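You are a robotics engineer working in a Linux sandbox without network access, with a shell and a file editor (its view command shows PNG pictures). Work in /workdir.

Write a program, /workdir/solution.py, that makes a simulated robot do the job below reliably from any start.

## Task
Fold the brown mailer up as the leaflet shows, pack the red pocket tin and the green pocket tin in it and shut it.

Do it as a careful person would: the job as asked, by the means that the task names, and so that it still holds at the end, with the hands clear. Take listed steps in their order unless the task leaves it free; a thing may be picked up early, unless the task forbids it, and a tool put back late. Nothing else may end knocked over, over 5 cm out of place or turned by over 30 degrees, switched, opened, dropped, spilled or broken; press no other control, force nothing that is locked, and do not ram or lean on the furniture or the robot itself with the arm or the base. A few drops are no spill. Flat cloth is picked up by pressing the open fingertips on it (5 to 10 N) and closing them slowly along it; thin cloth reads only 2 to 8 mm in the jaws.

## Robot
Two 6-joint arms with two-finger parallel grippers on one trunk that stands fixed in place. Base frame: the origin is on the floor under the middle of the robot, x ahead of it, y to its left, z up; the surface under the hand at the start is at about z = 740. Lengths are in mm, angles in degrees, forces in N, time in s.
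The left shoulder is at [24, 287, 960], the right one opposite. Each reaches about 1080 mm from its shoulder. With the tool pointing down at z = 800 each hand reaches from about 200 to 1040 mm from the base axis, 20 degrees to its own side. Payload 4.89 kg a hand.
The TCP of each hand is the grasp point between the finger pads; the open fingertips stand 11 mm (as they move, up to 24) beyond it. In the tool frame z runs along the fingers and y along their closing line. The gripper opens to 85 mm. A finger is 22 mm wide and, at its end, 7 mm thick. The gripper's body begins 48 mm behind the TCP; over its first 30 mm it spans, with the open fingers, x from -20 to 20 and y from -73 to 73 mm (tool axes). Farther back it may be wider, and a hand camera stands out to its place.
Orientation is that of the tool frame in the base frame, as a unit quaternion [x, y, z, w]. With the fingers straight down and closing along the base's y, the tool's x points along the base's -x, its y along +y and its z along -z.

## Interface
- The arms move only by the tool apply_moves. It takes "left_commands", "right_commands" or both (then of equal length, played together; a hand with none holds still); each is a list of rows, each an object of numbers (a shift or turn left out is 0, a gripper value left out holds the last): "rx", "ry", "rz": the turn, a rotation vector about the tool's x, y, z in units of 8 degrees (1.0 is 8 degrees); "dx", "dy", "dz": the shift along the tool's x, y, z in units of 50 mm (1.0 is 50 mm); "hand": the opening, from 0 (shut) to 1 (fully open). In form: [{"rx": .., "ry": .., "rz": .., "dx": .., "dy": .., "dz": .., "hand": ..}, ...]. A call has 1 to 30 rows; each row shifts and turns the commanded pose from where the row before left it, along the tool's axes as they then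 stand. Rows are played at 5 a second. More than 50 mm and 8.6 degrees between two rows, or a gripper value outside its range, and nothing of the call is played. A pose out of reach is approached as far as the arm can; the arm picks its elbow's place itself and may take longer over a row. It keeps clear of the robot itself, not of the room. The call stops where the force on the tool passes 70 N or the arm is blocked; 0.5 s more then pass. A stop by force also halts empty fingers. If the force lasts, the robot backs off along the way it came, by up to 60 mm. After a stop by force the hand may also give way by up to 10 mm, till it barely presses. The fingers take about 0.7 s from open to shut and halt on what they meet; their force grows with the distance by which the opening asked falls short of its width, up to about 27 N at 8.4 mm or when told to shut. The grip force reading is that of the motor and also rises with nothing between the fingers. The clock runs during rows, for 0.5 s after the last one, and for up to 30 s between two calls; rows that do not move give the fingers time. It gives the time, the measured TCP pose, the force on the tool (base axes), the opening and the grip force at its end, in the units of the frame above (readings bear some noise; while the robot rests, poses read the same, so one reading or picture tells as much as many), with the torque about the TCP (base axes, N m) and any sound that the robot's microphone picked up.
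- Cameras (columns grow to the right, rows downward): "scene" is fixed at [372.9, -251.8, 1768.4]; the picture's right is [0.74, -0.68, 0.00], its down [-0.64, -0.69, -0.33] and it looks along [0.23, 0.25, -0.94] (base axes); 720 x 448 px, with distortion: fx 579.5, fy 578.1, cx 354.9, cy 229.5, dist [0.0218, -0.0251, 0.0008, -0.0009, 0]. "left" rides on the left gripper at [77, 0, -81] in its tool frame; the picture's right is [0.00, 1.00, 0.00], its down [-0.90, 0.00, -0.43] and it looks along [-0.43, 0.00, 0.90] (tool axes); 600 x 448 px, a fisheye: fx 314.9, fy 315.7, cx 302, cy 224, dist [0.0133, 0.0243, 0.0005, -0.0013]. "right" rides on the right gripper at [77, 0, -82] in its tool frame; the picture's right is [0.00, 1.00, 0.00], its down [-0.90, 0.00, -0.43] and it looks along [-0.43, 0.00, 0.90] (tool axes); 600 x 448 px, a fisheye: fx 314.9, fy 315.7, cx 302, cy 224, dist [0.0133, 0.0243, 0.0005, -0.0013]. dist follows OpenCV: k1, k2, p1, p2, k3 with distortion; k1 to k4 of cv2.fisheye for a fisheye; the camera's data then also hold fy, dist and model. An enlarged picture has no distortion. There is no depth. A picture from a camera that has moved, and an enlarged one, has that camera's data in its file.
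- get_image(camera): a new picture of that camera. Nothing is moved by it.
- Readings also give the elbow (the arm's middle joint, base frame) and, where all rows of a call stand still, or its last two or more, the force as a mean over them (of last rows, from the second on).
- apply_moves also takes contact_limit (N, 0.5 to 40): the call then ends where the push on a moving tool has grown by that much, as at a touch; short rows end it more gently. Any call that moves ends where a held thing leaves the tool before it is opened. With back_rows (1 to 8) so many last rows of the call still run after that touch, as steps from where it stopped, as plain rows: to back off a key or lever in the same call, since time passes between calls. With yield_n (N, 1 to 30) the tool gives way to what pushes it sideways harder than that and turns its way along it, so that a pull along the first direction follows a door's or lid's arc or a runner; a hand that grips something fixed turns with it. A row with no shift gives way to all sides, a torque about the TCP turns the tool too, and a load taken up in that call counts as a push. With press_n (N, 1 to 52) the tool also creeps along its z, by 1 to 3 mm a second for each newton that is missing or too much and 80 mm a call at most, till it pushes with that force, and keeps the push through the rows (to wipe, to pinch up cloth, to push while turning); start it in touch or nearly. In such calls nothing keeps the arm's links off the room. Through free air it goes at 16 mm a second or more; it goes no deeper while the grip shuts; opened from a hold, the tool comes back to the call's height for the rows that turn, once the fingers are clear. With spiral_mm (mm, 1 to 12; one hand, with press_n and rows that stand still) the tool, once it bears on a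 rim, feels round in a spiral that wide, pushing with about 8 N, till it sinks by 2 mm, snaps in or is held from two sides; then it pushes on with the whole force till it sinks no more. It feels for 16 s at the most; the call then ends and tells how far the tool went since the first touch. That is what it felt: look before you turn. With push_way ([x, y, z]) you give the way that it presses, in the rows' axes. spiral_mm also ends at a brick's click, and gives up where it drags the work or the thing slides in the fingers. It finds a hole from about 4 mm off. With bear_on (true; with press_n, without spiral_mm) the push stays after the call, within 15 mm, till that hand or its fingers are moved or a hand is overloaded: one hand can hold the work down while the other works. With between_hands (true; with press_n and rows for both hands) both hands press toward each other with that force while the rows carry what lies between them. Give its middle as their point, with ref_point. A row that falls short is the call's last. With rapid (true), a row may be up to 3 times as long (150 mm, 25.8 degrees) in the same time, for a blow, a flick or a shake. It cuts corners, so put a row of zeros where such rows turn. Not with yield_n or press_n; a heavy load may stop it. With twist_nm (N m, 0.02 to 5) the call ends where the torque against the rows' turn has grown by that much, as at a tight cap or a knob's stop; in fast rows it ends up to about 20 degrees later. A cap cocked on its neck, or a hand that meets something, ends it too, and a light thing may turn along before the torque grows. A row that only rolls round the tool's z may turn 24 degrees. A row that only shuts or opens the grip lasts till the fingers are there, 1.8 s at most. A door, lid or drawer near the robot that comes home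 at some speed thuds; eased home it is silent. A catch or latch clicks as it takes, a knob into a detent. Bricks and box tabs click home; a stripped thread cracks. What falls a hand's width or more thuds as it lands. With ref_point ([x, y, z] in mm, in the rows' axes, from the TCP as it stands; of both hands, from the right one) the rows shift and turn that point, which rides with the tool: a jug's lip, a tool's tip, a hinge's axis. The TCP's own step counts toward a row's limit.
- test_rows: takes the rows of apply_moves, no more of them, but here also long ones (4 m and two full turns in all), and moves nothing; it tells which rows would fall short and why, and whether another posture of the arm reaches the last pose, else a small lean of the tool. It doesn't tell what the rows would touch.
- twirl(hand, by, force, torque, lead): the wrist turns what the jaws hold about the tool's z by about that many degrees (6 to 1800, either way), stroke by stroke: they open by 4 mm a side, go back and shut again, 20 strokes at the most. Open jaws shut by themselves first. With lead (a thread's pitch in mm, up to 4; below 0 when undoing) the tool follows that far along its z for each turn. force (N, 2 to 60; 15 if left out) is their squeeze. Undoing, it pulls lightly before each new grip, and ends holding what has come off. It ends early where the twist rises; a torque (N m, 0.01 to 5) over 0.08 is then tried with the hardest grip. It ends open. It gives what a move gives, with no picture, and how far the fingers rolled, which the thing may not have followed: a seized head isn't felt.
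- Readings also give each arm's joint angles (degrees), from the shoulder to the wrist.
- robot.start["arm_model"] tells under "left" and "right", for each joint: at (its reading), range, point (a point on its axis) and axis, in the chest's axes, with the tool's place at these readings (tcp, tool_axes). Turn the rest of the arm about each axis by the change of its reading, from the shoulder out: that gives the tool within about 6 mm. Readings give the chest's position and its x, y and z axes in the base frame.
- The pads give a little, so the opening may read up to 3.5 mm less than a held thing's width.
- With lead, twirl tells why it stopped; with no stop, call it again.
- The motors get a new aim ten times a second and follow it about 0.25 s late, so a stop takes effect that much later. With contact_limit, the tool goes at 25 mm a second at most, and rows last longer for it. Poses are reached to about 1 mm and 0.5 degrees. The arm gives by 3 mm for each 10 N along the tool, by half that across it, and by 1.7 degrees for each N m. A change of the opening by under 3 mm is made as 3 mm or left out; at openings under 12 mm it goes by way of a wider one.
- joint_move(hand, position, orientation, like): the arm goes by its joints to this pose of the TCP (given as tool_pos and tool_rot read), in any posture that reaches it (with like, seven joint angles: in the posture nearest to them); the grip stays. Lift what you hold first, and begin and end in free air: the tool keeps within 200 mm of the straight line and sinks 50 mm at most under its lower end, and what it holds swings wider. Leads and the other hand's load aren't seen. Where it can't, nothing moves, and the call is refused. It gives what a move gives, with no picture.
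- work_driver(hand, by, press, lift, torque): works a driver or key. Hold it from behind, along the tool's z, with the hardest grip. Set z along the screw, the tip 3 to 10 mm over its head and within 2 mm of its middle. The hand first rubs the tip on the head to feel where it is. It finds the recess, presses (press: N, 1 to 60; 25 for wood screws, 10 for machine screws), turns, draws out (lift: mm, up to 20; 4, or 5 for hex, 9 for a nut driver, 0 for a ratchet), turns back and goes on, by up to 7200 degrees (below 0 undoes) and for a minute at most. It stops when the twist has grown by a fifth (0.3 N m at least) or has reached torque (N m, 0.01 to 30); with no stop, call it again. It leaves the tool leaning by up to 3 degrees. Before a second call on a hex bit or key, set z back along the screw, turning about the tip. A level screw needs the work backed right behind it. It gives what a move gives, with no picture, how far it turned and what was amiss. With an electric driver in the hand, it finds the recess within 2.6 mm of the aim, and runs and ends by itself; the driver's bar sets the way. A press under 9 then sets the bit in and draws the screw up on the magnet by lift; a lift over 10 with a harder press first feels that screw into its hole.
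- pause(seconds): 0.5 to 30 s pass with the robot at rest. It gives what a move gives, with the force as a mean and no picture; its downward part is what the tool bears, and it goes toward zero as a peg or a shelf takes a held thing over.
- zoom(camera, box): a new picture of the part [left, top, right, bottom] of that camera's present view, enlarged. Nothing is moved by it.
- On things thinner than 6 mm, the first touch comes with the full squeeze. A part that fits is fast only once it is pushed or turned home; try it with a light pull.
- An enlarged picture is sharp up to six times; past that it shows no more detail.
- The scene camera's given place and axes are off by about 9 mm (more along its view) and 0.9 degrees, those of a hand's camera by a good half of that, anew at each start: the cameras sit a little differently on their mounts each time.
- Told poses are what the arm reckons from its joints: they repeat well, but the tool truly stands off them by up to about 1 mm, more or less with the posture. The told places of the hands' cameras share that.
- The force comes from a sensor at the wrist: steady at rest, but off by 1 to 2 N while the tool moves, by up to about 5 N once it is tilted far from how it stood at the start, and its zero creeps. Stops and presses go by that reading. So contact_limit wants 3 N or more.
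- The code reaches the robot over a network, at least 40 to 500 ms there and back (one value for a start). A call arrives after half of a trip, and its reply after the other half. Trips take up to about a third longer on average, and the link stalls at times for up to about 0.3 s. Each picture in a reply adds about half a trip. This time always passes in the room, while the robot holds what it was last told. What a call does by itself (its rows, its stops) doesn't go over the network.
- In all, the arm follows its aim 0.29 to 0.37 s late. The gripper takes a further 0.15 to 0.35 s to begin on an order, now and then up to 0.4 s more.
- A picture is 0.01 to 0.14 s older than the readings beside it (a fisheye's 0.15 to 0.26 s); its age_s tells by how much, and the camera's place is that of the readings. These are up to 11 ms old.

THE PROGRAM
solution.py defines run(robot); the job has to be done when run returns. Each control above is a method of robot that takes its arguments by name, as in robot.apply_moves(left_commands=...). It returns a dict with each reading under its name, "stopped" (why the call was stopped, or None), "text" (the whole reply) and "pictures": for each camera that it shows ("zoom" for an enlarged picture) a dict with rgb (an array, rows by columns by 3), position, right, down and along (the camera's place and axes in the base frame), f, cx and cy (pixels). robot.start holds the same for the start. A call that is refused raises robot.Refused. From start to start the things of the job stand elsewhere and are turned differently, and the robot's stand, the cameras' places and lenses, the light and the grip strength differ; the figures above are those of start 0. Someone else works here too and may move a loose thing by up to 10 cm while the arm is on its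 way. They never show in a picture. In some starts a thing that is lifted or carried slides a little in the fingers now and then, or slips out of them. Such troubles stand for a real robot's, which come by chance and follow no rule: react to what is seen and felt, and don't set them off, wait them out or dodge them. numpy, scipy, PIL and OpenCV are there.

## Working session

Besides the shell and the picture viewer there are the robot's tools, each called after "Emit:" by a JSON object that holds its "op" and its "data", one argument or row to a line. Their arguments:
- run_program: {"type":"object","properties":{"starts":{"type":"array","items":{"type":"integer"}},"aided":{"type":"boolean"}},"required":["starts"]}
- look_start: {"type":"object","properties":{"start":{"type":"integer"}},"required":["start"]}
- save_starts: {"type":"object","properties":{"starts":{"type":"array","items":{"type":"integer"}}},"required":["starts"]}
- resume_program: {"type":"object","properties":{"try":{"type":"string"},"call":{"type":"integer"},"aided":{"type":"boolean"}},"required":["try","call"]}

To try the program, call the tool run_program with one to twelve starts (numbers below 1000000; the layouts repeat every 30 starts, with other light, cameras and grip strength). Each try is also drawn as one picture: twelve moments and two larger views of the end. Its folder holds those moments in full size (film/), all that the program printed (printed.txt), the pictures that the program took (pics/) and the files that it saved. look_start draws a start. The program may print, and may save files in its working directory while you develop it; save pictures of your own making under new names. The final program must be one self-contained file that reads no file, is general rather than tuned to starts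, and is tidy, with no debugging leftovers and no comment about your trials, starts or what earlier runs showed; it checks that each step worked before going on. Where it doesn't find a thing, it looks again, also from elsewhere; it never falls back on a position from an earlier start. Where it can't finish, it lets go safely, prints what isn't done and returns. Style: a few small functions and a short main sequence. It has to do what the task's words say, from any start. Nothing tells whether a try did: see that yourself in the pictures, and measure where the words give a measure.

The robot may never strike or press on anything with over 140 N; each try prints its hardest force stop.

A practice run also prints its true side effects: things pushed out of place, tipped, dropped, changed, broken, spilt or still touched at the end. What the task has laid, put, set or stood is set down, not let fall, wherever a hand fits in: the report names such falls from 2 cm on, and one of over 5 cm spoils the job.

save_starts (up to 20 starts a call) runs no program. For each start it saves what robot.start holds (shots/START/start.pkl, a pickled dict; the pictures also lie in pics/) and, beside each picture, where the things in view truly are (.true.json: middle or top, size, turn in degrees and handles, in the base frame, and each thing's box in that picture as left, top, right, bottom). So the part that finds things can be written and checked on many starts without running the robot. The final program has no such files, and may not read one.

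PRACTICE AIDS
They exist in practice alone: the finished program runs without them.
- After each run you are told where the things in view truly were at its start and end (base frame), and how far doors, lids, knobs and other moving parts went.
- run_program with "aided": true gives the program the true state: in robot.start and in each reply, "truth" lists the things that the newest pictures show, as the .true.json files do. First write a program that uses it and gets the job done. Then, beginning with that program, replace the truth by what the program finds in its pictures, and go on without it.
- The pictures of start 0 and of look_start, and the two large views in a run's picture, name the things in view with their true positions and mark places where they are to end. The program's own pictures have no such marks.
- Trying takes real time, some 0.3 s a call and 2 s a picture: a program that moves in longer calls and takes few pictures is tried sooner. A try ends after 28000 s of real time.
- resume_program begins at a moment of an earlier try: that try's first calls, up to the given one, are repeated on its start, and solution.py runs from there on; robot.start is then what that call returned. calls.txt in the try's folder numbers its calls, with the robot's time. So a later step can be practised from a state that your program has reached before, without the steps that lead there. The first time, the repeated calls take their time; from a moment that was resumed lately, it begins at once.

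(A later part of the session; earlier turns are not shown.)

```bash
cd /workdir; cat dev/src/50_bench.py dev/src/60_steps.py
```

```text
# ---------------------------------------------------------------- the bench

class Bench:
    """The two hands at work on the mailer, and what is known about it. Poses are in the mailer's axes."""

    def __init__(self, robot):
        self.robot, self.arms = robot, Arms(robot)
        self.mailer, self.loose, self.untouched = Mailer(640, 0, FACING), [], False
        self.errors, self.certainty = np.zeros((2, 6)), np.diag(np.tile([1 / 9] * 3 + [1 / 0.09] * 3, 2))
        self.edge, self.tins = None, {}

    def aim(self, side):
        return self.mailer.local(self.arms.aim[side])

    def pose(self, side):
        return self.mailer.local(self.arms.pose(side))

    def move(self, ways, **limits):
        why = self.arms.move({side: list(map(self.mailer.placed, poses)) for side, poses in ways.items()}, **limits)
        if why:
            raise Setback(why)

    def over(self, side, pose):
        """The way up, and over the top of the mailer to above a pose."""
        top = max((shift + PANELS[name][3] @ axes[:, :2].T)[:, 2].max()
                  for name, (axes, shift) in self.mailer.frames().items())
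        return [shifted(end, W * max(0, top + 65 - end[0][2])) for end in (self.aim(side), pose)]

    def go(self, ways):
        """Comes down on the poses from above, unless the mailer has been moved since the last look."""
        self.move({side: self.over(side, poses[0]) for side, poses in ways.items()})
        if self.untouched and not self.in_place():
            raise Setback("the mailer has been moved")
        self.untouched = False
        self.move(ways)

    def in_place(self):
        return support(self.mailer, self.views()).mean() > 0.25

    def take(self, side, grip, opening=30):
        self.go({side: [drawn_back(grip, 50, opening), shifted(grip, 0, opening), grip]})

    def press(self, side, touch, depth=10):
        """Holds the card down: the arm gives like a spring, so the depth sets the force."""
        self.go({side: [shifted(touch, 10 * W)]})
        self.move({side: [shifted(touch, -depth * W)]}, step=4)

    def let_go(self, side, opening=30):
        pose = self.pose(side)
        self.move({side: [shifted(pose, 0, opening), drawn_back(pose, 50, opening)]})

    def withdraw(self):
        """Opens both hands where they are, and draws them back."""
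        for side in SIDES:
            with contextlib.suppress(Setback):
                self.let_go(side, min(85, self.pose(side)[2] + 20))

    def step_back(self, station=0):
        poses = {side: self.mailer.squared(view_pose(side, station)) for side in SIDES}
        with contextlib.suppress(Setback):
            self.move({side: self.over(side, pose) + [pose] for side, pose in poses.items()})
        self.arms.realign()

    def views(self):
        self.robot.pause(seconds=0.5)
        return [View(self.robot.get_image(camera=HAND[side])["pictures"][HAND[side]], error)
                for side, error in zip(SIDES, self.errors)]

    def fit(self, guess, views, worked):
        """The mailer nearest to a guess that suits the views, and how well it does."""
        if self.loose:
            guess = search_folds(refine(guess, views, self.certainty, [])[0], views, worked)
        mailer, errors, certainty = refine(guess, views, self.certainty, self.loose)
        views = [view.corrected(error) for view, error in zip(views, errors)]
        return support(mailer, views).mean(), mailer, errors, certainty

    def look(self, expected=None, stations=(0, 1, 2)):
        """Steps back and finds the mailer anew. Expected: the angles that the creases just worked should have."""
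        expected = expected or {}
        self.loose += [name for name in expected if name not in self.loose]
        for station in stations:
            self.step_back(station)
            views = self.views()
            guesses = [self.mailer.folded(expected), self.mailer][:1 + bool(expected)]
            for wide in (False, True):
                if wide:
                    guesses = [place for guess in guesses for place in search_place(guess, views, 190)]
                score, *found = max((self.fit(guess, views, expected) for guess in guesses), key=lambda fit: fit[0])
                if score > (0.5 if self.loose else 0.75):
                    self.mailer, self.errors, self.certainty = found
                    self.untouched = True
                    return views
        raise Unfinished("the mailer can't be made out")


# ---------------------------------------------------------------- getting ready

def achieve(bench, what, work, done, expected=None, tries=4):
    """Works till the mailer is seen to be as it should be."""
    for count in range(tries):
        if done(bench.mailer):
            return
        try:
            work(count)
        except Setback as setback:
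            print(f"{what}: {setback}")
            bench.withdraw()
        bench.look(expected)
    if not done(bench.mailer):
        raise Unfinished(what)


def survey(bench):
    """Finds the blank, the table's edge and the tins. The flat blank also shows how the cameras sit."""
    views = [view for station in (0, 1, 2, 0) for view in bench.look(stations=(station, (station + 1) % 3))]
    views = [view.corrected(error) for view, error in zip(views, itertools.cycle(bench.errors))]
    bench.certainty = 1e7 * np.eye(12)
    bench.edge = find_edge(views)
    if bench.edge is None:
        raise Unfinished("the table's edge can't be made out")
    bench.tins = {colour: find_tin(views, colour, TABLE, (750, 0), 560)[0] for colour in ("red", "green")}


def tin_hand(bench, colour):
    return -1 if bench.tins[colour][1] > 0 else 1


def pick_up(bench, colour):
    """Looks at the tin from close by, and takes it once it is seen where the hand is aimed."""
    for _ in range(4):
        side, place = tin_hand(bench, colour), bench.tins[colour]
        grip = bench.mailer.local(tin_pose(*place, TABLE, FACING))
        hover = drawn_back(grip, 90, 85)
        bench.move({side: bench.over(side, hover) + [hover]})
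        bench.tins[colour] = find_tin(bench.views(), colour, TABLE, place, 120)[0]
        if np.linalg.norm(bench.tins[colour] - place) < 12:
            grip = bench.mailer.local(tin_pose(*bench.tins[colour], TABLE, FACING))
            bench.move({side: [drawn_back(grip, 25, 85), shifted(grip, 0, 85), grip]})
            if holds_tin(bench, side):
                return side
            bench.let_go(side, 85)
    raise Setback(f"the {colour} tin can't be taken")


def holds_tin(bench, side):
    return abs(bench.pose(side)[2] - 2 * TIN) < 4


def clear_tin(bench, colour):
    """Sets a tin aside where it lies in the way of the blank or of the hands."""
    way = np.linspace(bench.mailer.origin[:2], (bench.edge + 110, 0), 10)
    other, = (place for name, place in bench.tins.items() if name != colour)

    def clear(place):
        return abs(place[1]) > 335 and np.linalg.norm(way - place, axis=1).min() > 320 and np.linalg.norm(place - other) > 120

    for _ in range(3):
        if clear(bench.tins[colour]):
            return
        side = pick_up(bench, colour)
        spots = np.mgrid[bench.edge + 80:bench.edge + 300:10, -480:481:10].reshape(2, -1).T
        spot = min(filter(clear, spots), key=lambda place: np.linalg.norm(place - bench.tins[colour]))
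        down = bench.mailer.local(tin_pose(*spot, TABLE, FACING))
        bench.move({side: [shifted(bench.aim(side), 12 * W), shifted(down, 12 * W), down]}, step=25)
        bench.let_go(side, 85)
        bench.tins[colour] = spot


def drag_blank(bench):
    """Cages the blank between two fingers and takes it toward its place at the table's edge."""
    blank = bench.mailer
    corner, places = max(((corner, cage_stroke(blank, corner, bench.edge)) for corner in itertools.product(SIDES, SIDES)),
                         key=lambda stroke: (len(stroke[1]), -cage_pose(blank, stroke[0], 0, 0)[0][1]))
    way = np.linspace((blank.x, blank.y), (places[0].x, places[0].y), 2 + int(np.linalg.norm(places[0].origin - blank.origin) / 12))
    heading = wrap(FACING - places[len(places) // 2].yaw) // 90 * 90 + 45
    places = [Mailer(x, y, blank.yaw) for x, y in way] + places

    def cage(places, play):
        return {side: [blank.local(cage_pose(place, np.multiply(side, corner), heading, play)) for place in places] for side in SIDES}

    bench.go({side: [shifted(pose, height * W) for height in (15, 15, 8, 3, 0)] for side, (pose,) in cage([blank], 9).items()})
    bench.move(cage(places, 1.2), contact_limit=20)
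    bench.move(cage(places[-1:], 5))


def bring_to_edge(bench):
    def done(blank):
        return abs(blank.x - bench.edge - 80) < 11 and abs(blank.y) < 40 and abs(wrap(blank.yaw - FACING)) < 7

    achieve(bench, "bringing the blank to the table's edge", lambda _: drag_blank(bench), done, tries=6)


# ---------------------------------------------------------------- the walls

def fold_front_wall(bench):
    """The front wall stands out over the table's edge, so a finger gets under it."""
    mailer = bench.mailer
    path, back = front_wall_path(mailer, max(-3, mailer.folds["front"] - 12), 160), front_wall_path(mailer, 160, 66)
    bench.press(-1, resting(-45, 22, 0, tool(-15, 10)))
    bench.go({1: [shifted(path[0], vec(0, -15, -3))] * 2 + path})
    bench.robot.pause(seconds=20)
    bench.move({1: back + [shifted(back[-1], vec(0, -10, 20))]})


def carry_back(bench):
    """Takes the mailer by its front wall and slides it to its working place on the table."""
    grip = pinch_pose(-1, bench.mailer.folds["front"])
    bench.take(-1, grip)
    bench.move({-1: [bench.mailer.local(Mailer(bench.edge + 117, 0, FACING).placed(shifted(grip, W)))]}, step=15)
    bench.let_go(-1)


def settle(bench):
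    def done(mailer):
        return abs(mailer.x - bench.edge - 117) < 20 and abs(mailer.y) < 50 and abs(wrap(mailer.yaw - FACING)) < 10

    achieve(bench, "sliding the mailer to its working place", lambda _: carry_back(bench), done)


def get_under(bench, side, pose, heel, degrees):
    """One hand tips the mailer by its front wall; the other slides a finger under the side that comes up."""
    grip = pinch_pose(-side, bench.mailer.folds["front"])
    bench.take(-side, grip)
    bench.move({-side: [swung(grip, vec(-side * heel, 0, 0), V, -side * degrees)]})
    bench.go({side: [shifted(pose, side * 40 * U)]})
    bench.move({side: [pose]}, step=20)
    bench.move({-side: [shifted(grip, -2 * W)]})


def lift_lid(bench):
    mailer = bench.mailer
    path, back = back_wall_path(mailer, 7.5, 85), back_wall_path(mailer, 85, 25)
    get_under(bench, 1, path[0], 131, 14)
    bench.let_go(-1)
    bench.press(-1, resting(-40, 20, 0, tool(-15, -15)))
    bench.move({1: path + back + [shifted(back[-1], 70 * U)]})


def fold_back_wall(bench):
    mailer = bench.mailer
    path, back = back_wall_path(mailer, mailer.folds["back"] - 8, 163), back_wall_path(mailer, 70, 163)[::-1]
    bench.press(-1, resting(-150, 20, 0, tool(-25, 0, -U)))
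    bench.go({1: [shifted(path[0], 40 * U)] + path})
    bench.robot.pause(seconds=30)
    bench.move({1: back + [shifted(back[-1], 70 * U)]})


def fold_ear(bench, name, count):
    mailer, side = bench.mailer, name[1]
    path, back = ear_path(mailer, name, mailer.folds[name] - 14, 172), ear_path(mailer, name, 172, 75)
    bench.press(-side, resting(-side * 15, -10, 0, tool(-side * 15, -8)))
    bench.go({side: [shifted(path[0], side * 40 * U)] + path})
    bench.robot.pause(seconds=1 + 8 * count)
    bench.move({side: back + [drawn_back(back[-1], 80)]})


def raise_side(bench, side):
    """Stands the side flap up against the ears; it springs about half way back."""
    path = side_raise_path(bench.mailer, side, 15)
    get_under(bench, side, path[0], 88, 9)
    bench.move({side: path + path[:2:-1] + [drawn_back(path[3], 40)]})
    bench.let_go(-side)


def square_walls(bench, side):
    """The other hand keeps the front wall upright; this one sets the back wall upright by its ear."""
    mailer, ear = bench.mailer, ("back ear", side)
    front = [pinch_pose(-side, fold) for fold in steps(mailer.folds["front"], 88, 4)]
    back = [gripping(mailer, ear, side * 112, 82, (-side * 0.45, -1), -V, {"back": fold, ear: 88})
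            for fold in steps(mailer.folds["back"], 88, 4)]
    bench.take(-side, front[0])
    bench.move({-side: front + [shifted(front[-1], -2 * W)]})
    bench.take(side, back[0])
    bench.move({side: back})
    bench.let_go(side)


def roll_side(bench, side):
    """Rolls the side flap over the ears, clamps it and drags the inner wall down till its tab clicks home."""
    mailer = bench.mailer
    path = side_raise_path(mailer, side, mailer.folds["outer", side] - 12)
    bench.go({side: [shifted(path[0], side * 30 * U)] + path})
    bench.move({side: side_roll_path(mailer, side)})
    if bench.pose(side)[2] < 13:
        bench.move({side: [shifted(bench.aim(side), -depth * W) for depth in steps(6, 26, 2)]})
    bench.let_go(side)


def latched(mailer, side):
    return mailer.folds["outer", side] > 80 and mailer.folds["top", side] > 60


def lock_side(bench, side):
    if latched(bench.mailer, -side):
        bench.take(-side, side_wall_pose(-side))
    else:
        square_walls(bench, side)
    roll_side(bench, side)
    bench.let_go(-side)


def fix(bench, *names):
    """These creases are held square from now on."""
    bench.mailer = bench.mailer.folded(dict.fromkeys(names, 90.0))
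    bench.loose = [name for name in bench.loose if name not in names]


def fold(bench, name, work, expected, least, also=None):
    achieve(bench, f"folding {name}", work, lambda mailer: mailer.folds[name] > least, {name: expected} | (also or {}))


def fold_walls(bench):
    if bench.mailer.folds["front"] < 40:
        bring_to_edge(bench)
    fold(bench, "front", lambda _: fold_front_wall(bench), 89, 84, {("front ear", side): -22 for side in SIDES})
    settle(bench)
    fold(bench, "back", lambda _: lift_lid(bench), 33, 22)
    fold(bench, "back", lambda _: fold_back_wall(bench), 86, 85, {("back ear", side): -10 for side in SIDES})


def fold_ears(bench):
    for side, wall in itertools.product(SIDES, ("front ear", "back ear")):
        fold(bench, (wall, side), lambda count: fold_ear(bench, (wall, side), count), 84, 77)


def fold_sides(bench):
    for side in SIDES:
        fold(bench, ("outer", side), lambda _: raise_side(bench, side), 40, 20)
    for side in SIDES:
        square = dict.fromkeys([("outer", side), ("top", side), ("inner", side), ("front ear", side), ("back ear", side), "front", "back"], 90)
        achieve(bench, "locking a side wall", lambda _: lock_side(bench, side), lambda mailer: latched(mailer, side), square)
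        fix(bench, *square)


# ---------------------------------------------------------------- the tins

def tin_inside(bench, colour, views):
    place = find_tin(views, colour, TABLE + CARD, bench.mailer.origin, 64)[0]
    return (bench.mailer.axes.T @ vec(*place - bench.mailer.origin[:2], 0))[:2]


def put_tin(bench, colour, goal, heading):
    side = pick_up(bench, colour)
    path = [tin_pose(*goal, CARD / 2 + height, heading) for height in (70, 30, 10, 4, 0)]
    bench.go({side: path})
    bench.let_go(side, 61)


def slide_tin(bench, side, start, goal):
    axes = tool(0, -12)
    bench.go({side: [tips_at(vec(start[0] + 50, start[1], 12), axes)]})
    bench.move({side: [tips_at(vec(goal[0] + 27 + 8, goal[1], 12), axes)]}, step=10)
    bench.move({side: [shifted(bench.aim(side), 6 * U)]})


def pack_tins(bench):
    if "red" in bench.tins:
        put_tin(bench, "red", (-13, -4), 0)
        del bench.tins["red"]
        slide_tin(bench, -1, tin_inside(bench, "red", bench.look()), (-36, -5))
        tin_inside(bench, "red", bench.look())
    if "green" in bench.tins:
        put_tin(bench, "green", (22, 13), -30)
        del bench.tins["green"]
        tin_inside(bench, "green", bench.look())


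# ---------------------------------------------------------------- the lid

def fold_tuck(bench, count):
    mailer, peak = bench.mailer, 140 + 8 * count
    bench.take(-1, side_wall_pose(-1))
    bench.take(1, tuck_pose(mailer, mailer.folds["tuck"]), 50)
    bench.move({1: [tuck_pose(mailer, fold) for fold in (*steps(mailer.folds["tuck"], peak, 8), *steps(peak, 80, 8))]})
    bench.let_go(1)
    bench.let_go(-1)


def fold_wing(bench, side):
    path = fold_over_path(bench.mailer, ("wing", side), side * 77, 174, tool(side * 70, 0, W), 30, 0)
    bench.take(-side, side_wall_pose(-side))
    bench.go({side: [drawn_back(shifted(path[0], 15 * V), 60), shifted(path[0], 15 * V)] + path})
    bench.let_go(side, 85)
    bench.let_go(-side)


def hold_down(bench, side):
    bench.press(side, resting(side * 85, -10, 63, tool(side * 55, -8)))


def lower_lid(bench):
    hold_down(bench, -1)
    path = lid_path(bench.mailer, bench.mailer.folds["lid"] - 8, 80)
    bench.go({1: [shifted(path[0], 15 * V)] + path + lid_path(bench.mailer, 80, 30)})


def tuck_in(bench):
    mailer = bench.mailer
    hold_down(bench, -1)
    stages = [(mailer.folds["lid"], mailer.folds["tuck"]), (44, 82), (47, 96), (50, 106), (52, 114), (57, 114), (62, 112), (66, 108)]
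    path = [roof_pose(mailer, *stage) for stage in stages]
    bench.go({1: [drawn_back(path[0], 40, path[0][2] + 8), shifted(path[0], 0, path[0][2] + 8)] + path})
    bench.move({1: [shifted(path[-1], 0, 65), drawn_back(path[-1], 50, 65)]})


def press_lid(bench):
    hold_down(bench, -1)
    bench.go({1: [against(bench.mailer, "lid", 0, 198, {"lid": fold}, tool(10, -5)) for fold in steps(50, 97, 5)]})


def shut_lid(bench):
    if bench.mailer.folds["lid"] < 20:
        fold(bench, "tuck", lambda count: fold_tuck(bench, count), 70, 58)
        for side in SIDES:
            fold(bench, ("wing", side), lambda _: fold_wing(bench, side), 96, 84)
    fold(bench, "lid", lambda _: lower_lid(bench), 41, 28)
    achieve(bench, "tucking in", lambda _: tuck_in(bench), lambda mailer: mailer.folds["lid"] > 55, {"lid": 63, "tuck": 105})
    achieve(bench, "pressing the lid", lambda _: press_lid(bench), lambda mailer: mailer.folds["lid"] > 86, {"lid": 91, "tuck": 89})
```

```bash
cd /workdir; cat dev/tail.py dev/dbg.py dev/l.sh
```

```text
def run(robot):
    b = begin(robot)
    try:
        if not STATE:
            survey(b); print('edge', b.edge)
        if b.mailer.folds['front'] < 40:
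            for colour in b.tins: clear_tin(b, colour)
        if b.mailer.folds['front ear', 1] < 40: fold_walls(b)
        if b.mailer.folds['outer', 1] < 15: fold_ears(b)
        if any(b.mailer.folds['outer', s] != 90 for s in SIDES): fold_sides(b)
        pack_tins(b)
        shut_lid(b); print('DONE')
    except (Unfinished, Setback) as e: print('FAILED', e)
    except Exception:
        print(traceback.format_exc()[-400:])


# ================= development layer
import builtins, pickle, time, traceback
np.set_printoptions(precision=1, suppress=True, linewidth=200)
_states = {}; _looks = []
_log = open('log.txt', 'w')
def print(*a):
    builtins.print(*[x[:110] if 'stopped' in str(x)[:80] else x for x in a], file=_log); _log.flush()
def _key(n):
    n = n.replace('brown mailer ', ''); s = {'left': -1, 'right': 1}.get(n.split()[0])
    if s: n = n.split(' ', 1)[1]
    n = {'front wall': 'front', 'back wall': 'back', 'wall top': 'top', 'outer wall': 'outer', 'inner wall': 'inner', 'lid wing': 'wing', 'tuck flap': 'tuck'}.get(n, n)
    return (n, s) if s else n
def _nm(k): return k[:2] if isinstance(k, str) else ''.join(w[0] for w in k[0].split()).upper() + 'lr'[k[1] > 0] if ' ' in k[0] else k[0][0] + 'LR'[k[1] > 0]
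class Spy:
    def __init__(s, robot):
        s._r = robot; s.start = robot.start; s.Refused = robot.Refused; s.truth = {}; s.n = 0; s.t = 0; s.note(robot.start); s.full = open('full.txt', 'w')
    def note(s, r):
        s.t = r.get('time_s', s.t)
        for t in r.get('truth') or []:
            k = _key(t['name']); old = s.truth.get(k)
            if old and k in ('brown mailer', 'red pocket tin', 'green pocket tin') and np.linalg.norm(np.subtract(old['centre'], t['centre'])) > 14 and 'bench' in s.__dict__:
                if min(s.bench.arms.pose(h)[0][2] for h in SIDES) > 830: print('  #%d JUMP' % s.n, k, old['centre'], t['centre'], old['yaw'], t['yaw'], 'seen #%d' % old['at'])
            s.truth[k] = dict(t, at=s.n)
    def __getattr__(s, name):
        f = getattr(s._r, name)
        def call(*a, **k):
            r = f(*a, **k); s.n += 1; b = s.bench
            if name == 'apply_moves': b.arms.reading = r
            s.note(r)
            if name == 'apply_moves':
                if r['stopped']: print('  #%d STOP' % s.n, r['stopped'][:100])
                odd = {k: v for k, v in r.items() if k not in ('stopped', 'text', 'time_s', 'truth', 'pictures', 'stops so far', 'chest position', 'chest axes') and not any(k.endswith(e) for e in ('tool_pos', 'tool_rot', 'contact_force', 'moment', 'grip_width', 'grip_force', 'joint angles', 'elbow', 'z of', 'mean force', 'mean moment'))}
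                if odd and not r['stopped']: print('  #%d' % s.n, str(odd)[:200])
                fn = [x.name for x in traceback.extract_stack() if x.name not in ('call', 'move', 'go', '<lambda>', '_look', '<listcomp>')][-1]
                builtins.print(line(b, fn), file=s.full); s.full.flush()
            return r
        return call
    def mailer(s):
        t = s.truth['brown mailer']
        return Mailer(t['centre'][0], t['centre'][1], t['yaw'], {k: v['now'] for k, v in s.truth.items() if 'now' in v})
def _v(v): return '[%d %d %d]' % tuple(np.round(v))
def line(b, tag=''):
    s = b.robot; t = s.truth.get('brown mailer'); out = ''
    if t: out = '%s y%s t%s ' % (t['centre'], t['yaw'], t['tilt']) + ' '.join('%s%s%.0f' % (_nm(k), '=' if v['at'] == s.n else '?', v['now']) for k, v in s.truth.items() if 'now' in v and abs(v['now']) > 1.5)
    F = ' '.join('%s%s e%s w%.0f' % ('LR'[h > 0], _v(b.mailer.axes.T @ b.arms.read(h, 'contact_force')), _v(b.pose(h)[0] - b.aim(h)[0]), b.arms.pose(h)[2]) for h in (-1, 1))
    return '#%d %s | %s | %s' % (s.n, tag, out.replace('.0', '').replace(', ', ' '), F)
def tell(b, tag=''): print(line(b, tag))
def shot(b, r=190, at=(0, 20, 60)):
    if not hasattr(b, '_sc'):
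        b._sc = (b.robot.start.get('pictures') or {}).get('scene') or b.robot.get_image(camera='scene')['pictures']['scene']
    c = b._sc; d = b.mailer.origin + b.mailer.axes @ vec(*at) - c['position']; z = d @ c['along']
    x, y, h = c['cx'] + c['f'] * (d @ c['right']) / z, c['cy'] + c['f'] * (d @ c['down']) / z, c['f'] * r / z
    return b.robot.zoom(camera='scene', box=[int(max(0, x - 1.3 * h)), int(max(0, y - h)), int(min(719, x + 1.3 * h)), int(min(447, y + h))])
def trace(b, ways, every=3, **kw):
    n = max(map(len, ways.values()))
    for i in range(0, n, every): b.move({s: p[i:i + every] or p[-1:] for s, p in ways.items()}, **kw)
def _snap(b):
    d = {k: copy.deepcopy(v) for k, v in b.__dict__.items() if k not in ('robot', 'arms', 'mailer', '_sc', 'seen')}
    m = b.mailer; return dict(n=b.robot.n, aim=dict(b.arms.aim), clicks=b.arms.clicks, truth=dict(b.robot.truth), mailer=(m.x, m.y, m.yaw, dict(m.folds)), more=d)
def _keep(b):
    _states[b.robot.n] = _snap(b); pickle.dump(_states, open('states.pkl', 'wb'))
_views0, _look0, _in0, _tin0 = Bench.views, Bench.look, Bench.in_place, find_tin
def _views(b):
    v = b.seen = _views0(b); fn = [x.name for x in traceback.extract_stack()][-2]
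    _looks.append(dict(_snap(b), why=fn, cams=[{k: x for k, x in w.camera.items() if k != 'rgb'} for w in v]))
    for w, c in zip(v, 'rl'): cv2.imwrite('v%d%s.png' % (b.robot.n, c), np.ascontiguousarray(w.camera['rgb'][..., ::-1]))
    pickle.dump(_looks, open('looks.pkl', 'wb')); return v
def _look(b, expected=None, **k):
    t0 = time.process_time(); bad = ''
    try: views = _look0(b, expected, **k)
    except Unfinished:
        if not (CHEAT and b.robot.truth): raise
        views = b.seen; bad = 'LOST '
    _looks[-1]['expected'] = expected; m = b.mailer; s = b.robot
    sc = support(m, [v.corrected(e) for v, e in zip(views, b.errors)]).mean()
    if s.truth:
        t = s.mailer(); fresh = {k for k, v in s.truth.items() if v['at'] >= s.n - 1 and 'now' in v}
        d = m.x - t.x, m.y - t.y, wrap(m.yaw - t.yaw); off = [k for k in fresh if abs(m.folds[k] - t.folds[k]) > (3 if k in ('front', 'back', 'lid') else 6) and (k in b.loose or m.folds[k] != 90) and (k in b.loose or abs(t.folds[k]) > 12)]
        print('#%d %s%s s%.2f' % (s.n, bad, '+'.join(map(_nm, list(expected or {})[:1])) or 'look', sc), '[%.0f %.0f %.0f]' % (t.x, t.y, t.yaw), 'd[%.1f %.1f %.1f]' % d if max(map(abs, d)) > 1.6 else '',
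              ' '.join('%s%s%.0f' % (_nm(k), '=' if k in fresh else '?', t.folds[k]) + ('(%.0f!)' % m.folds[k] if k in off else '' if k in fresh else '(%.0f)' % m.folds[k]) for k in PANELS if k in off or k in b.loose and (k in ('front', 'back') or k in (expected or {}))))
        if CHEAT and (bad or max(map(abs, d)) > 4 or any(abs(m.folds[k] - t.folds[k]) > 9 for k in off)):
            b.mailer = Mailer(t.x, t.y, t.yaw, m.folds | {k: t.folds[k] for k in fresh}); print('   (truth taken)')
    else:
        print('#%d %s s%.2f [%.0f %.0f %.0f]' % (s.n, '+'.join(map(_nm, list(expected or {})[:1])) or 'look', sc, m.x, m.y, m.yaw), ' '.join('%s=%.0f' % (_nm(k), m.folds[k]) for k in b.loose if k in ('front', 'back') or k in (expected or {})))
    _keep(b); return views
def _in(b):
    ok = _in0(b); sc = [support(b.mailer, [v]).mean() for v in b.seen]
    builtins.print('   in place', '%.2f %.2f' % tuple(sc), file=b.robot.full)
    if not ok: print('  #%d not in place' % b.robot.n, '%.2f %.2f' % tuple(sc))
    if CHEAT and b.robot.truth:
        t = b.robot.mailer(); return np.hypot(t.x - b.mailer.x, t.y - b.mailer.y) < 10
    return ok
def _tin(views, colour, floor, middle, spread):
    t = _B.robot.truth.get(colour + ' pocket tin'); got = _tin0(views, colour, floor, middle, spread)
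    if t:
        d = got[0] - t['centre'][:2]
        if np.linalg.norm(d) > 2.5 or floor > TABLE: print('  #%d %s %s d%s s%.2f' % (_B.robot.n, colour, _B.mailer.local((np.array(t['centre']), np.eye(3), 0))[0].round() if floor > TABLE else t['centre'], d, got[1]))
        if CHEAT: return np.array(t['centre'][:2], float), 9
    return got
Bench.views, Bench.look, Bench.in_place, find_tin = _views, _look, _in, _tin
def begin(robot):
    global _B
    b = _B = Bench(Spy(robot)); b.robot.bench = b
    if STATE:
        st = pickle.loads(STATE); b.arms.aim = st['aim']; b.arms.clicks = st['clicks']; b.robot.n = st['n']; b.robot.truth = st['truth'] | b.robot.truth
        b.mailer = Mailer(*st['mailer']); b.__dict__.update(st['more'])
    return b
CHEAT = True
#!/bin/bash
# usage: l.sh [number of last runs] [grep -v pattern]
cd /workdir; for d in $(ls -d runs/* | tail -${1:-1}); do echo "== $d"; grep -vE "${2:-^$}" $d/log.txt | cut -c1-200; done
```

```bash
cd /workdir
ls runs | tail -5; tail -22 runs/039_start8/log.txt | cut -c1-170; wc -l runs/039_start8/calls.txt; grep -n "" runs/039_start8/calls.txt | sed -n '325,345p' | cut -c1-120; grep -E "tuck_in|lower_lid" runs/039_start8/full.txt | head -8 | cut -c1-330
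```

```text
037_start3
038_start15
038_start4
038_start8
039_start8
#228 oL s0.74 [483 2 -92]  fr?89(88) ba?88(90) FEl=89 BEl?89(90) oL=90 tL=82(91!) iL=97(90!)
  #232 red [659.0, 340.0, 749.0] d[-2.5 -1. ] s1.88
  #234 JUMP red pocket tin [659.0, 339.0, 749.0] [478.0, 13.0, 1000.0] -79.0 -81.0 seen #233
#251 LOST look s0.70 [483 2 -92]  
   (truth taken)
  #251 red [-12.  -4.  11.] d[-1.  0.] s2.28
#267 LOST look s0.57 [484 4 -92] d[-1.0 -2.0 0.0] 
   (truth taken)
  #267 red [-35.  -2.  11.] d[-1.5  0.5] s2.23
  #271 green [615.0, -408.0, 749.0] d[-3.   1.5] s1.70
  #273 JUMP green pocket tin [615.0, -408.0, 749.0] [495.0, -16.0, 1000.0] 18.0 -14.0 seen #272
#279 look s0.77 [484 4 -92]  
  #279 green [20. 16. 11.] d[-3.9  1.4] s2.16
#293 tu s0.75 [485 3 -92] d[-1.8 0.7 0.3] tu=68
#306 wR s0.76 [486 2 -92]  wR=91
#319 wL s0.75 [486 3 -92]  wL=91
#331 li s0.71 [483 2 -94] d[-2.2 0.3 0.2] li=38
#344 li s0.70 [483 2 -94] d[-2.3 0.2 0.2] li=38 tu=68
#357 li s0.70 [483 1 -94] d[-2.3 1.1 0.2] li=38 tu=68
#370 li s0.70 [483 1 -94] d[-2.4 0.9 0.1] li=38 tu=68
#383 li s0.70 [483 2 -94] d[-2.2 0.4 0.1] li=38 tu=68
FAILED tucking in
390 runs/039_start8/calls.txt
325:325 731.4 s get_image
326:326 731.9 s get_image
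327:327 734.9 s apply_moves
328:328 736.2 s pause
329:329 736.5 s get_image
330:330 737.0 s get_image
331:331 739.1 s apply_moves
332:332 741.0 s apply_moves
333:333 744.2 s apply_moves
334:334 749.8 s apply_moves
335:335 753.8 s apply_moves
336:336 755.1 s pause
337:337 755.4 s get_image
338:338 756.0 s get_image
339:339 758.9 s apply_moves
340:340 760.2 s pause
341:341 760.5 s get_image
342:342 761.0 s get_image
343:343 762.8 s apply_moves
344:344 764.8 s apply_moves
345:345 768.4 s apply_moves
#326 lower_lid | [486 3 741] y-92 t0 FEl=90 wR=91 oL=90 fr=90 tL=82 iL=97 tu=68 BEr?90 BEl=90 ba=90 FEr?90 oR?90 tR=82 iR?98 wL=91 | L[2 -3 16] e[1 3 6] w0 R[1 0 -1] e[-1 1 -1] w0
#327 lower_lid | [483 2 741] y-94 t0 FEl=90 wR=91 oL=90 fr=90 tL=82 iL=97 tu=68 li=38 BEr?90 BEl=90 ba=91 FEr?90 oR?90 tR=82 iR?98 wL=91 | L[1 -3 15] e[1 3 5] w0 R[1 0 0] e[0 2 -1] w0
#338 tuck_in | [483 2 742] y-94 t0 FEl=90 wR=91 oL=90 fr=90 tL=82 iL=97 tu=68 li=38 BEr?90 BEl=90 ba=91 FEr?90 oR?90 tR=82 iR?98 wL=91 | L[2 -3 16] e[1 2 6] w0 R[1 0 0] e[-1 2 -1] w65
#339 tuck_in | [483 2 741] y-94 t0 FEl=90 wR=91 oL=90 fr=90 tL=82 iL=97 tu=107 li=65 BEr?90 BEl=90 ba?91 FEr=90 oR?90 tR=82 iR?98 wL=91 | L[1 -3 16] e[1 2 5] w0 R[-2 -1 1] e[0 2 -1] w42
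#340 tuck_in | [483 2 741] y-94 t0 FEl=90 wR=91 oL=90 fr=89 tL=82 iL=97 tu=68 li=38 BEr?90 BEl=90 ba=91 FEr?90 oR?90 tR=82 iR?98 wL=91 | L[1 -3 16] e[1 2 6] w0 R[-2 1 0] e[0 2 -1] w66
#351 tuck_in | [483 2 742] y-94 t0 FEl=90 wR=91 oL=90 fr=89 tL=82 iL=97 tu=68 li=38 BEr?90 BEl=90 ba=91 FEr?90 oR?90 tR=82 iR?98 wL=91 | L[3 -4 18] e[1 2 5] w0 R[1 0 1] e[0 1 -1] w64
#352 tuck_in | [483 2 741] y-94 t0 FEl=90 wR=91 oL=90 fr=89 tL=82 iL=97 tu=116 li=67 BEr?90 BEl=90 ba?91 FEr=90 oR?90 tR=82 iR?98 wL=91 | L[1 -4 17] e[1 2 5] w0 R[-2 0 2] e[0 2 0] w34
#353 tuck_in | [483 1 741] y-94 t0 FEl=90 wR=91 oL=90 fr=89 tL=82 iL=97 tu=68 li=38 BEr?90 BEl=90 ba=91 FEr?90 oR?90 tR=82 iR?98 wL=91 | L[2 -4 17] e[1 2 5] w0 R[-2 1 0] e[0 3 -2] w66
```

```bash
cd /workdir; cat runs/035*/log.txt | cut -c1-260 | tail -40; cat dev/chk.py; cat tmp/c4.py | head -30
```

```text
#166 t458 begin | [615, -14, 741] yaw -87 tilt 0 innL?=90 innR?=89 winL?=95 winR?=96 topL?=89 topR?=90 FEl?=89 BEl?=89 BEr?=89 FEr?=90 outL?=90 outR?=90 front?=90 back?=90 tuck?=70 | L F[ 1.7 -1.6 -1.5] e2 w0 R F[ 0.9  1.2 -0.8] e1 w0
#169 t468 lid4 | [615, -14, 742] yaw -87 tilt 0 innL=90 innR?=89 winL=95 winR=96 topL=89 topR=90 FEl=90 BEl=90 BEr?=89 FEr?=90 outL=90 outR?=90 front=90 back=91 tuck=70 lid=11 | L F[ 1.6 -4.7 17.7] e9 w0 R F[ 0.6  2.9 -0.6] e2 w0
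#170 t470 lid8 | [614, -14, 741] yaw -87 tilt 0 innL=90 innR?=89 winL=95 winR=96 topL=89 topR=90 FEl=90 BEl=90 BEr?=89 FEr?=90 outL=90 outR?=90 front=90 back=91 tuck=69 lid=44 | L F[ 1.9 -3.9 18.5] e9 w0 R F[-0.7  2.8  1.1] e2 w0
#171 t472 lid12 | [614, -14, 741] yaw -88 tilt 0 innL=90 innR=89 winL=95 winR=96 topL=89 topR=90 FEl=90 BEl=90 BEr?=89 FEr?=90 outL=90 outR?=90 front=90 back?=91 tuck=69 lid=77 | L F[ 1.6 -4.6 18.2] e9 w0 R F[0.1 1.4 1.7] e2 w0
#172 t474 rest | [614, -14, 742] yaw -88 tilt 0 innL=90 innR?=89 winL=95 winR=96 topL=89 topR=90 FEl=90 BEl=90 BEr?=89 FEr?=90 outL=90 outR?=90 front=90 back=91 tuck=69 lid=41 | L F[ 1.3 -4.5 18.2] e9 w0 R F[-0.1  0.5 -0.7] e2 w0
#176 t486 roof1 | [614, -14, 742] yaw -88 tilt 0 innL=90 innR?=89 winL=95 winR=96 topL=89 topR=90 FEl=90 BEl=90 BEr?=89 FEr?=90 outL=90 outR?=90 front=90 back=91 tuck=69 lid=41 | L F[ 1.5 -3.7 18.4] e9 w0 R F[-0.2  0.   0.1] e1 w56
#177 t487 roof2 | [614, -14, 741] yaw -88 tilt 0 innL=90 innR?=89 winL=95 winR=96 topL=89 topR=90 FEl=90 BEl=90 BEr?=89 FEr?=90 outL=90 outR?=90 front=90 back=91 tuck=78 lid=45 | L F[ 1.1 -3.3 17.5] e9 w0 R F[-0.1  0.2  0.3] e2 w52
#178 t489 roof3 | [614, -14, 741] yaw -88 tilt 0 innL=90 innR?=89 winL=95 winR=96 topL=89 topR=90 FEl=90 BEl=90 BEr?=89 FEr?=90 outL=90 outR?=90 front=90 back=90 tuck=92 lid=49 | L F[ 0.9 -3.7 18. ] e9 w0 R F[-0.  -0.7  0.6] e2 w47
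#179 t491 roof4 | [614, -14, 741] yaw -87 tilt 0 innL=90 innR?=89 winL=95 winR=96 topL=89 topR=90 FEl=90 BEl=89 BEr?=89 FEr?=90 outL=90 outR?=90 front=90 back=90 tuck=101 lid=52 | L F[ 1.  -3.2 17.9] e9 w0 R F[ 0.5 -1.   0.5] e2 w42
#180 t493 roof5 | [614, -14, 741] yaw -87 tilt 0 innL=90 innR?=89 winL=95 winR=96 topL=89 topR=90 FEl=90 BEl=89 BEr?=89 FEr?=90 outL=90 outR?=90 front=90 back=90 tuck=109 lid=54 | L F[ 1.2 -3.4 17.9] e9 w0 R F[ 0.9 -1.4  0.9] e1 w39
#181 t494 roof6 | [614, -14, 741] yaw -87 tilt 0 innL=90 innR?=89 winL=95 winR=96 topL=89 topR=90 FEl=90 BEl=89 BEr?=89 FEr?=90 outL=90 outR?=90 front=90 back=90 tuck=109 lid=58 | L F[ 1.3 -3.9 18. ] e9 w0 R F[ 1.9 -0.5  0.5] e2 w39
#182 t496 roof7 | [614, -14, 741] yaw -87 tilt 0 innL=90 innR=89 winL=95 winR=96 topL=89 topR=90 FEl=90 BEl=89 BEr?=89 FEr?=90 outL=90 outR?=90 front=90 back?=90 tuck=108 lid=63 | L F[ 1.5 -3.3 17.9] e9 w0 R F[ 1.4 -0.7  0.3] e2 w39
#183 t497 roof8 | [614, -14, 741] yaw -87 tilt 0 innL=90 innR=89 winL=95 winR=96 topL=89 topR=90 FEl=90 BEl=89 BEr?=89 FEr?=90 outL=90 outR?=90 front=90 back?=90 tuck=105 lid=65 | L F[ 1.2 -3.7 17.8] e9 w0 R F[1.  2.3 1.4] e2 w42
#186 t501 off | [614, -14, 741] yaw -87 tilt 0 innL=90 innR?=89 winL=95 winR=96 topL=89 topR=90 FEl=89 BEl=90 BEr?=89 FEr?=90 outL=90 outR?=90 front=90 back=90 tuck=105 lid=63 | L F[ 0.6 -2.7 17.5] e9 w0 R F[ 1.5  1.  -1.1] e1 w66
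#189 t508 press1 | [615, -14, 741] yaw -87 tilt 0 innL=90 innR?=89 winL=95 winR=96 topL=89 topR=90 FEl=89 BEl=90 BEr?=89 FEr?=90 outL=90 outR?=90 front=90 back=90 tuck=105 lid=63 | L F[ 1.1 -3.7 18.2] e9 w0 R F[0.  0.4 0.2] e1 w0
#190 t509 press2 | [615, -14, 741] yaw -87 tilt 0 innL=90 innR?=89 winL=95 winR=96 topL=89 topR=90 FEl=89 BEl=90 BEr?=89 FEr?=90 outL=90 outR?=90 front=90 back=90 tuck=105 lid=65 | L F[ 1.2 -3.3 18.1] e9 w0 R F[0.5 2.2 1.4] e2 w0
#191 t510 press3 | [614, -14, 741] yaw -87 tilt 0 innL=90 innR?=89 winL=95 winR=96 topL=89 topR=90 FEl=89 BEl=90 BEr?=89 FEr?=90 outL=90 outR?=90 front=90 back=91 tuck=103 lid=71 | L F[ 1.1 -3.3 18.5] e9 w0 R F[0.7 1.6 1.4] e2 w0
#192 t512 press4 | [614, -14, 741] yaw -87 tilt 0 innL=90 innR=89 winL=95 winR=96 topL=89 topR=90 FEl=89 BEl=90 BEr?=89 FEr?=90 outL=90 outR?=90 front=90 back?=91 tuck=99 lid=79 | L F[ 0.8 -3.2 18.2] e9 w0 R F[0.8 0.7 1.1] e2 w0
#193 t513 press5 | [614, -14, 741] yaw -87 tilt 0 innL=90 innR=89 winL=95 winR=96 topL=89 topR=90 FEl=89 BEl=90 BEr?=89 FEr?=90 outL=90 outR?=90 front=90 back?=91 tuck=95 lid=84 | L F[ 1.1 -3.3 18.3] e9 w0 R F[0.3 1.1 1.3] e1 w0
#194 t514 press6 | [614, -14, 741] yaw -87 tilt 0 innL=90 innR=89 winL=95 winR=96 topL=89 topR=90 FEl=89 BEl=90 BEr?=89 FEr?=90 outL=90 outR?=90 front=89 back?=91 tuck=91 lid=89 | L F[ 0.9 -3.4 18.2] e9 w0 R F[0.  0.8 1.6] e2 w0
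#195 t516 press7 | [614, -14, 741] yaw -87 tilt 0 innL=90 innR=89 winL=95 winR=96 topL=89 topR=90 FEl=89 BEl=90 BEr?=89 FEr?=90 outL=90 outR?=90 front=89 back?=91 tuck=88 lid=92 | L F[ 0.8 -3.1 18.2] e9 w0 R F[0.9 0.4 4.4] e3 w0
#196 t517 press8 | [615, -14, 741] yaw -87 tilt 0 innL=90 innR=89 winL=95 winR=96 topL=89 topR=90 FEl=89 BEl=90 BEr?=89 FEr?=90 outL=90 outR?=90 front=89 back?=91 tuck=88 lid=92 | L F[ 0.9 -2.8 17.2] e9 w0 R F[ 1.6 -4.2 15.5] e8 w0
#197 t519 off | [615, -14, 741] yaw -87 tilt 0 innL=90 innR?=89 winL=95 winR=96 topL=89 topR=90 FEl=89 BEl=90 BEr?=89 FEr?=90 outL=90 outR?=90 front=89 back=91 tuck=88 lid=92 | L F[ 0.5 -3.3 17.5] e9 w0 R F[ 0.2  0.1 -0.6] e2 w0
#200 t522 shut | [614, -14, 741] yaw -87 tilt 0 innL=90 innR=89 winL=95 winR=96 topL=89 topR=90 FEl?=89 BEl?=90 BEr?=89 FEr?=90 outL=90 outR=90 front=89 back=91 tuck=88 lid=92 | L F[ 1.8 -1.3 -1.3] e2 w0 R F[ 0.8  1.  -0.6] e1 w0
import sys,glob,numpy as np,cv2
sys.path.insert(0,'/workdir/dev')
import geom
for f in sorted(glob.glob('/workdir/dev/src/*.py')): exec(compile(open(f).read(),f,'exec'))
np.set_printoptions(precision=1,suppress=True,linewidth=200)
def pan(m,folds=None):
    return {n:(R,t,PANELS[n][3]) for n,(R,t) in m.frames(folds).items()}
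def nm(c): return {(a,b if isinstance(b,str) else b[0]+'LR'[b[1]>0]):v for (a,b),v in c.items()}
def rep(tag,pose,m,folds=None,other=None,near=8):
    print(tag,geom.fmt(nm(geom.clear(pose,pan(m,folds),near))),'' if other is None else '| hands %.0f'%geom.between(pose,other))
def pics(ims,cols=4):
    while len(ims)%cols: ims.append(ims[0]*0+255)
    cv2.imwrite('/workdir/tmp/m.png',np.vstack([np.hstack(ims[i:i+cols]) for i in range(0,len(ims),cols)]))
def sweep(tag,poses,m,folds,other=None,near=8):
    best={};hb=1e9
    for i,(p,F) in enumerate(zip(poses,folds)):
        for k,v in nm(geom.clear(p,pan(m,F),near)).items():
            k=(k[0].replace('padP','pad').replace('padN','pad'),k[1])
            if v<best.get(k,(99,))[0]: best[k]=(v,i)
        if other is not None:
            hb=min(hb,geom.between(p,other))
            for k,v in nm(geom.clear(other,pan(m,F),near)).items():
                k=('H'+k[0][:3],k[1])
                if v<best.get(k,(99,))[0] and k[1] not in('base','table'): best[k]=(v,i)
    print(tag,'n=%d'%len(poses),' '.join('%s/%s:%.1f@%d'%(*k,*v) for k,v in sorted(best.items(),key=lambda x:x[1])),'' if other is None else '| hands %.0f'%hb)
exec(open('/workdir/dev/chk.py').read())
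for wall,name,end in (('front',('front ear',1),-1),('back',('back ear',1),1)):
  for other in (0,85):
    m=Mailer(0,0,-90,{'front':68,'back':66,('back ear' if wall=='front' else 'front ear',1):other})
    F=steps(120,176,8)
    sweep('%s other%d plain'%(wall,other),[against(m,name,121,end*76,{name:f},tool(55,-8)) for f in F],m,[{name:f} for f in F],near=3)
    for lu,lv in ((40,20),(30,25),(45,30)):
      sweep('   yaw %d %d'%(lu,lv),[against(m,name,121,end*84,{name:f},tool(lu,-end*lv*(f-110)/66-8*(end>0))) for f in F],m,[{name:f} for f in F],near=3)
```

```bash
cd /workdir; grep -E "STOP" runs/039_start8/log.txt | cut -c1-110; grep -c joint_move runs/039_start8/calls.txt;  grep joint_move runs/039_start8/calls.txt | cut -d' ' -f1 | tr '\n' ' '; echo; grep step_back runs/039_start8/full.txt | sed -E 's/\|.*\|//; s/step_back//; s/[LR]\[[^]]*\]//g; s/w[0-9]+//g; s/ +/ /g' | tr '\n' ';'
```

```text
0

#42 e[1 0 0] e[0 0 0] ;#56 e[3 0 0] e[0 0 0] ;#67 e[2 0 0] e[0 1 0] ;#87 e[3 0 0] e[0 1 0] ;#102 e[3 0 0] e[0 0 0] ;#116 e[3 0 1] e[0 1 -1] ;#130 e[3 1 0] e[0 1 0] ;#144 e[3 1 1] e[0 1 -1] ;#158 e[3 2 1] e[1 1 0] ;#174 e[3 2 1] e[0 2 0] ;#190 e[3 1 1] e[-1 1 -1] ;#210 e[3 2 1] e[0 2 -1] ;#225 e[3 2 1] e[0 2 -1] ;#240 e[3 2 1] e[0 2 -1] ;#244 e[3 2 1] e[-1 1 -1] ;#248 e[3 2 1] e[0 1 -1] ;#256 e[3 2 1] e[0 2 -1] ;#260 e[3 2 1] e[-1 2 -1] ;#264 e[2 2 1] e[0 1 0] ;#276 e[3 2 1] e[0 1 -1] ;#290 e[3 2 1] e[-1 2 -1] ;#303 e[2 2 1] e[-1 2 -1] ;#316 e[2 2 1] e[-1 2 -1] ;#328 e[3 2 1] e[0 1 -2] ;#341 e[2 2 0] e[-1 2 -2] ;#354 e[2 1 0] e[-1 1 -1] ;#367 e[2 2 0] e[-1 1 -1] ;#380 e[2 2 0] e[-1 1 -1] ;
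```

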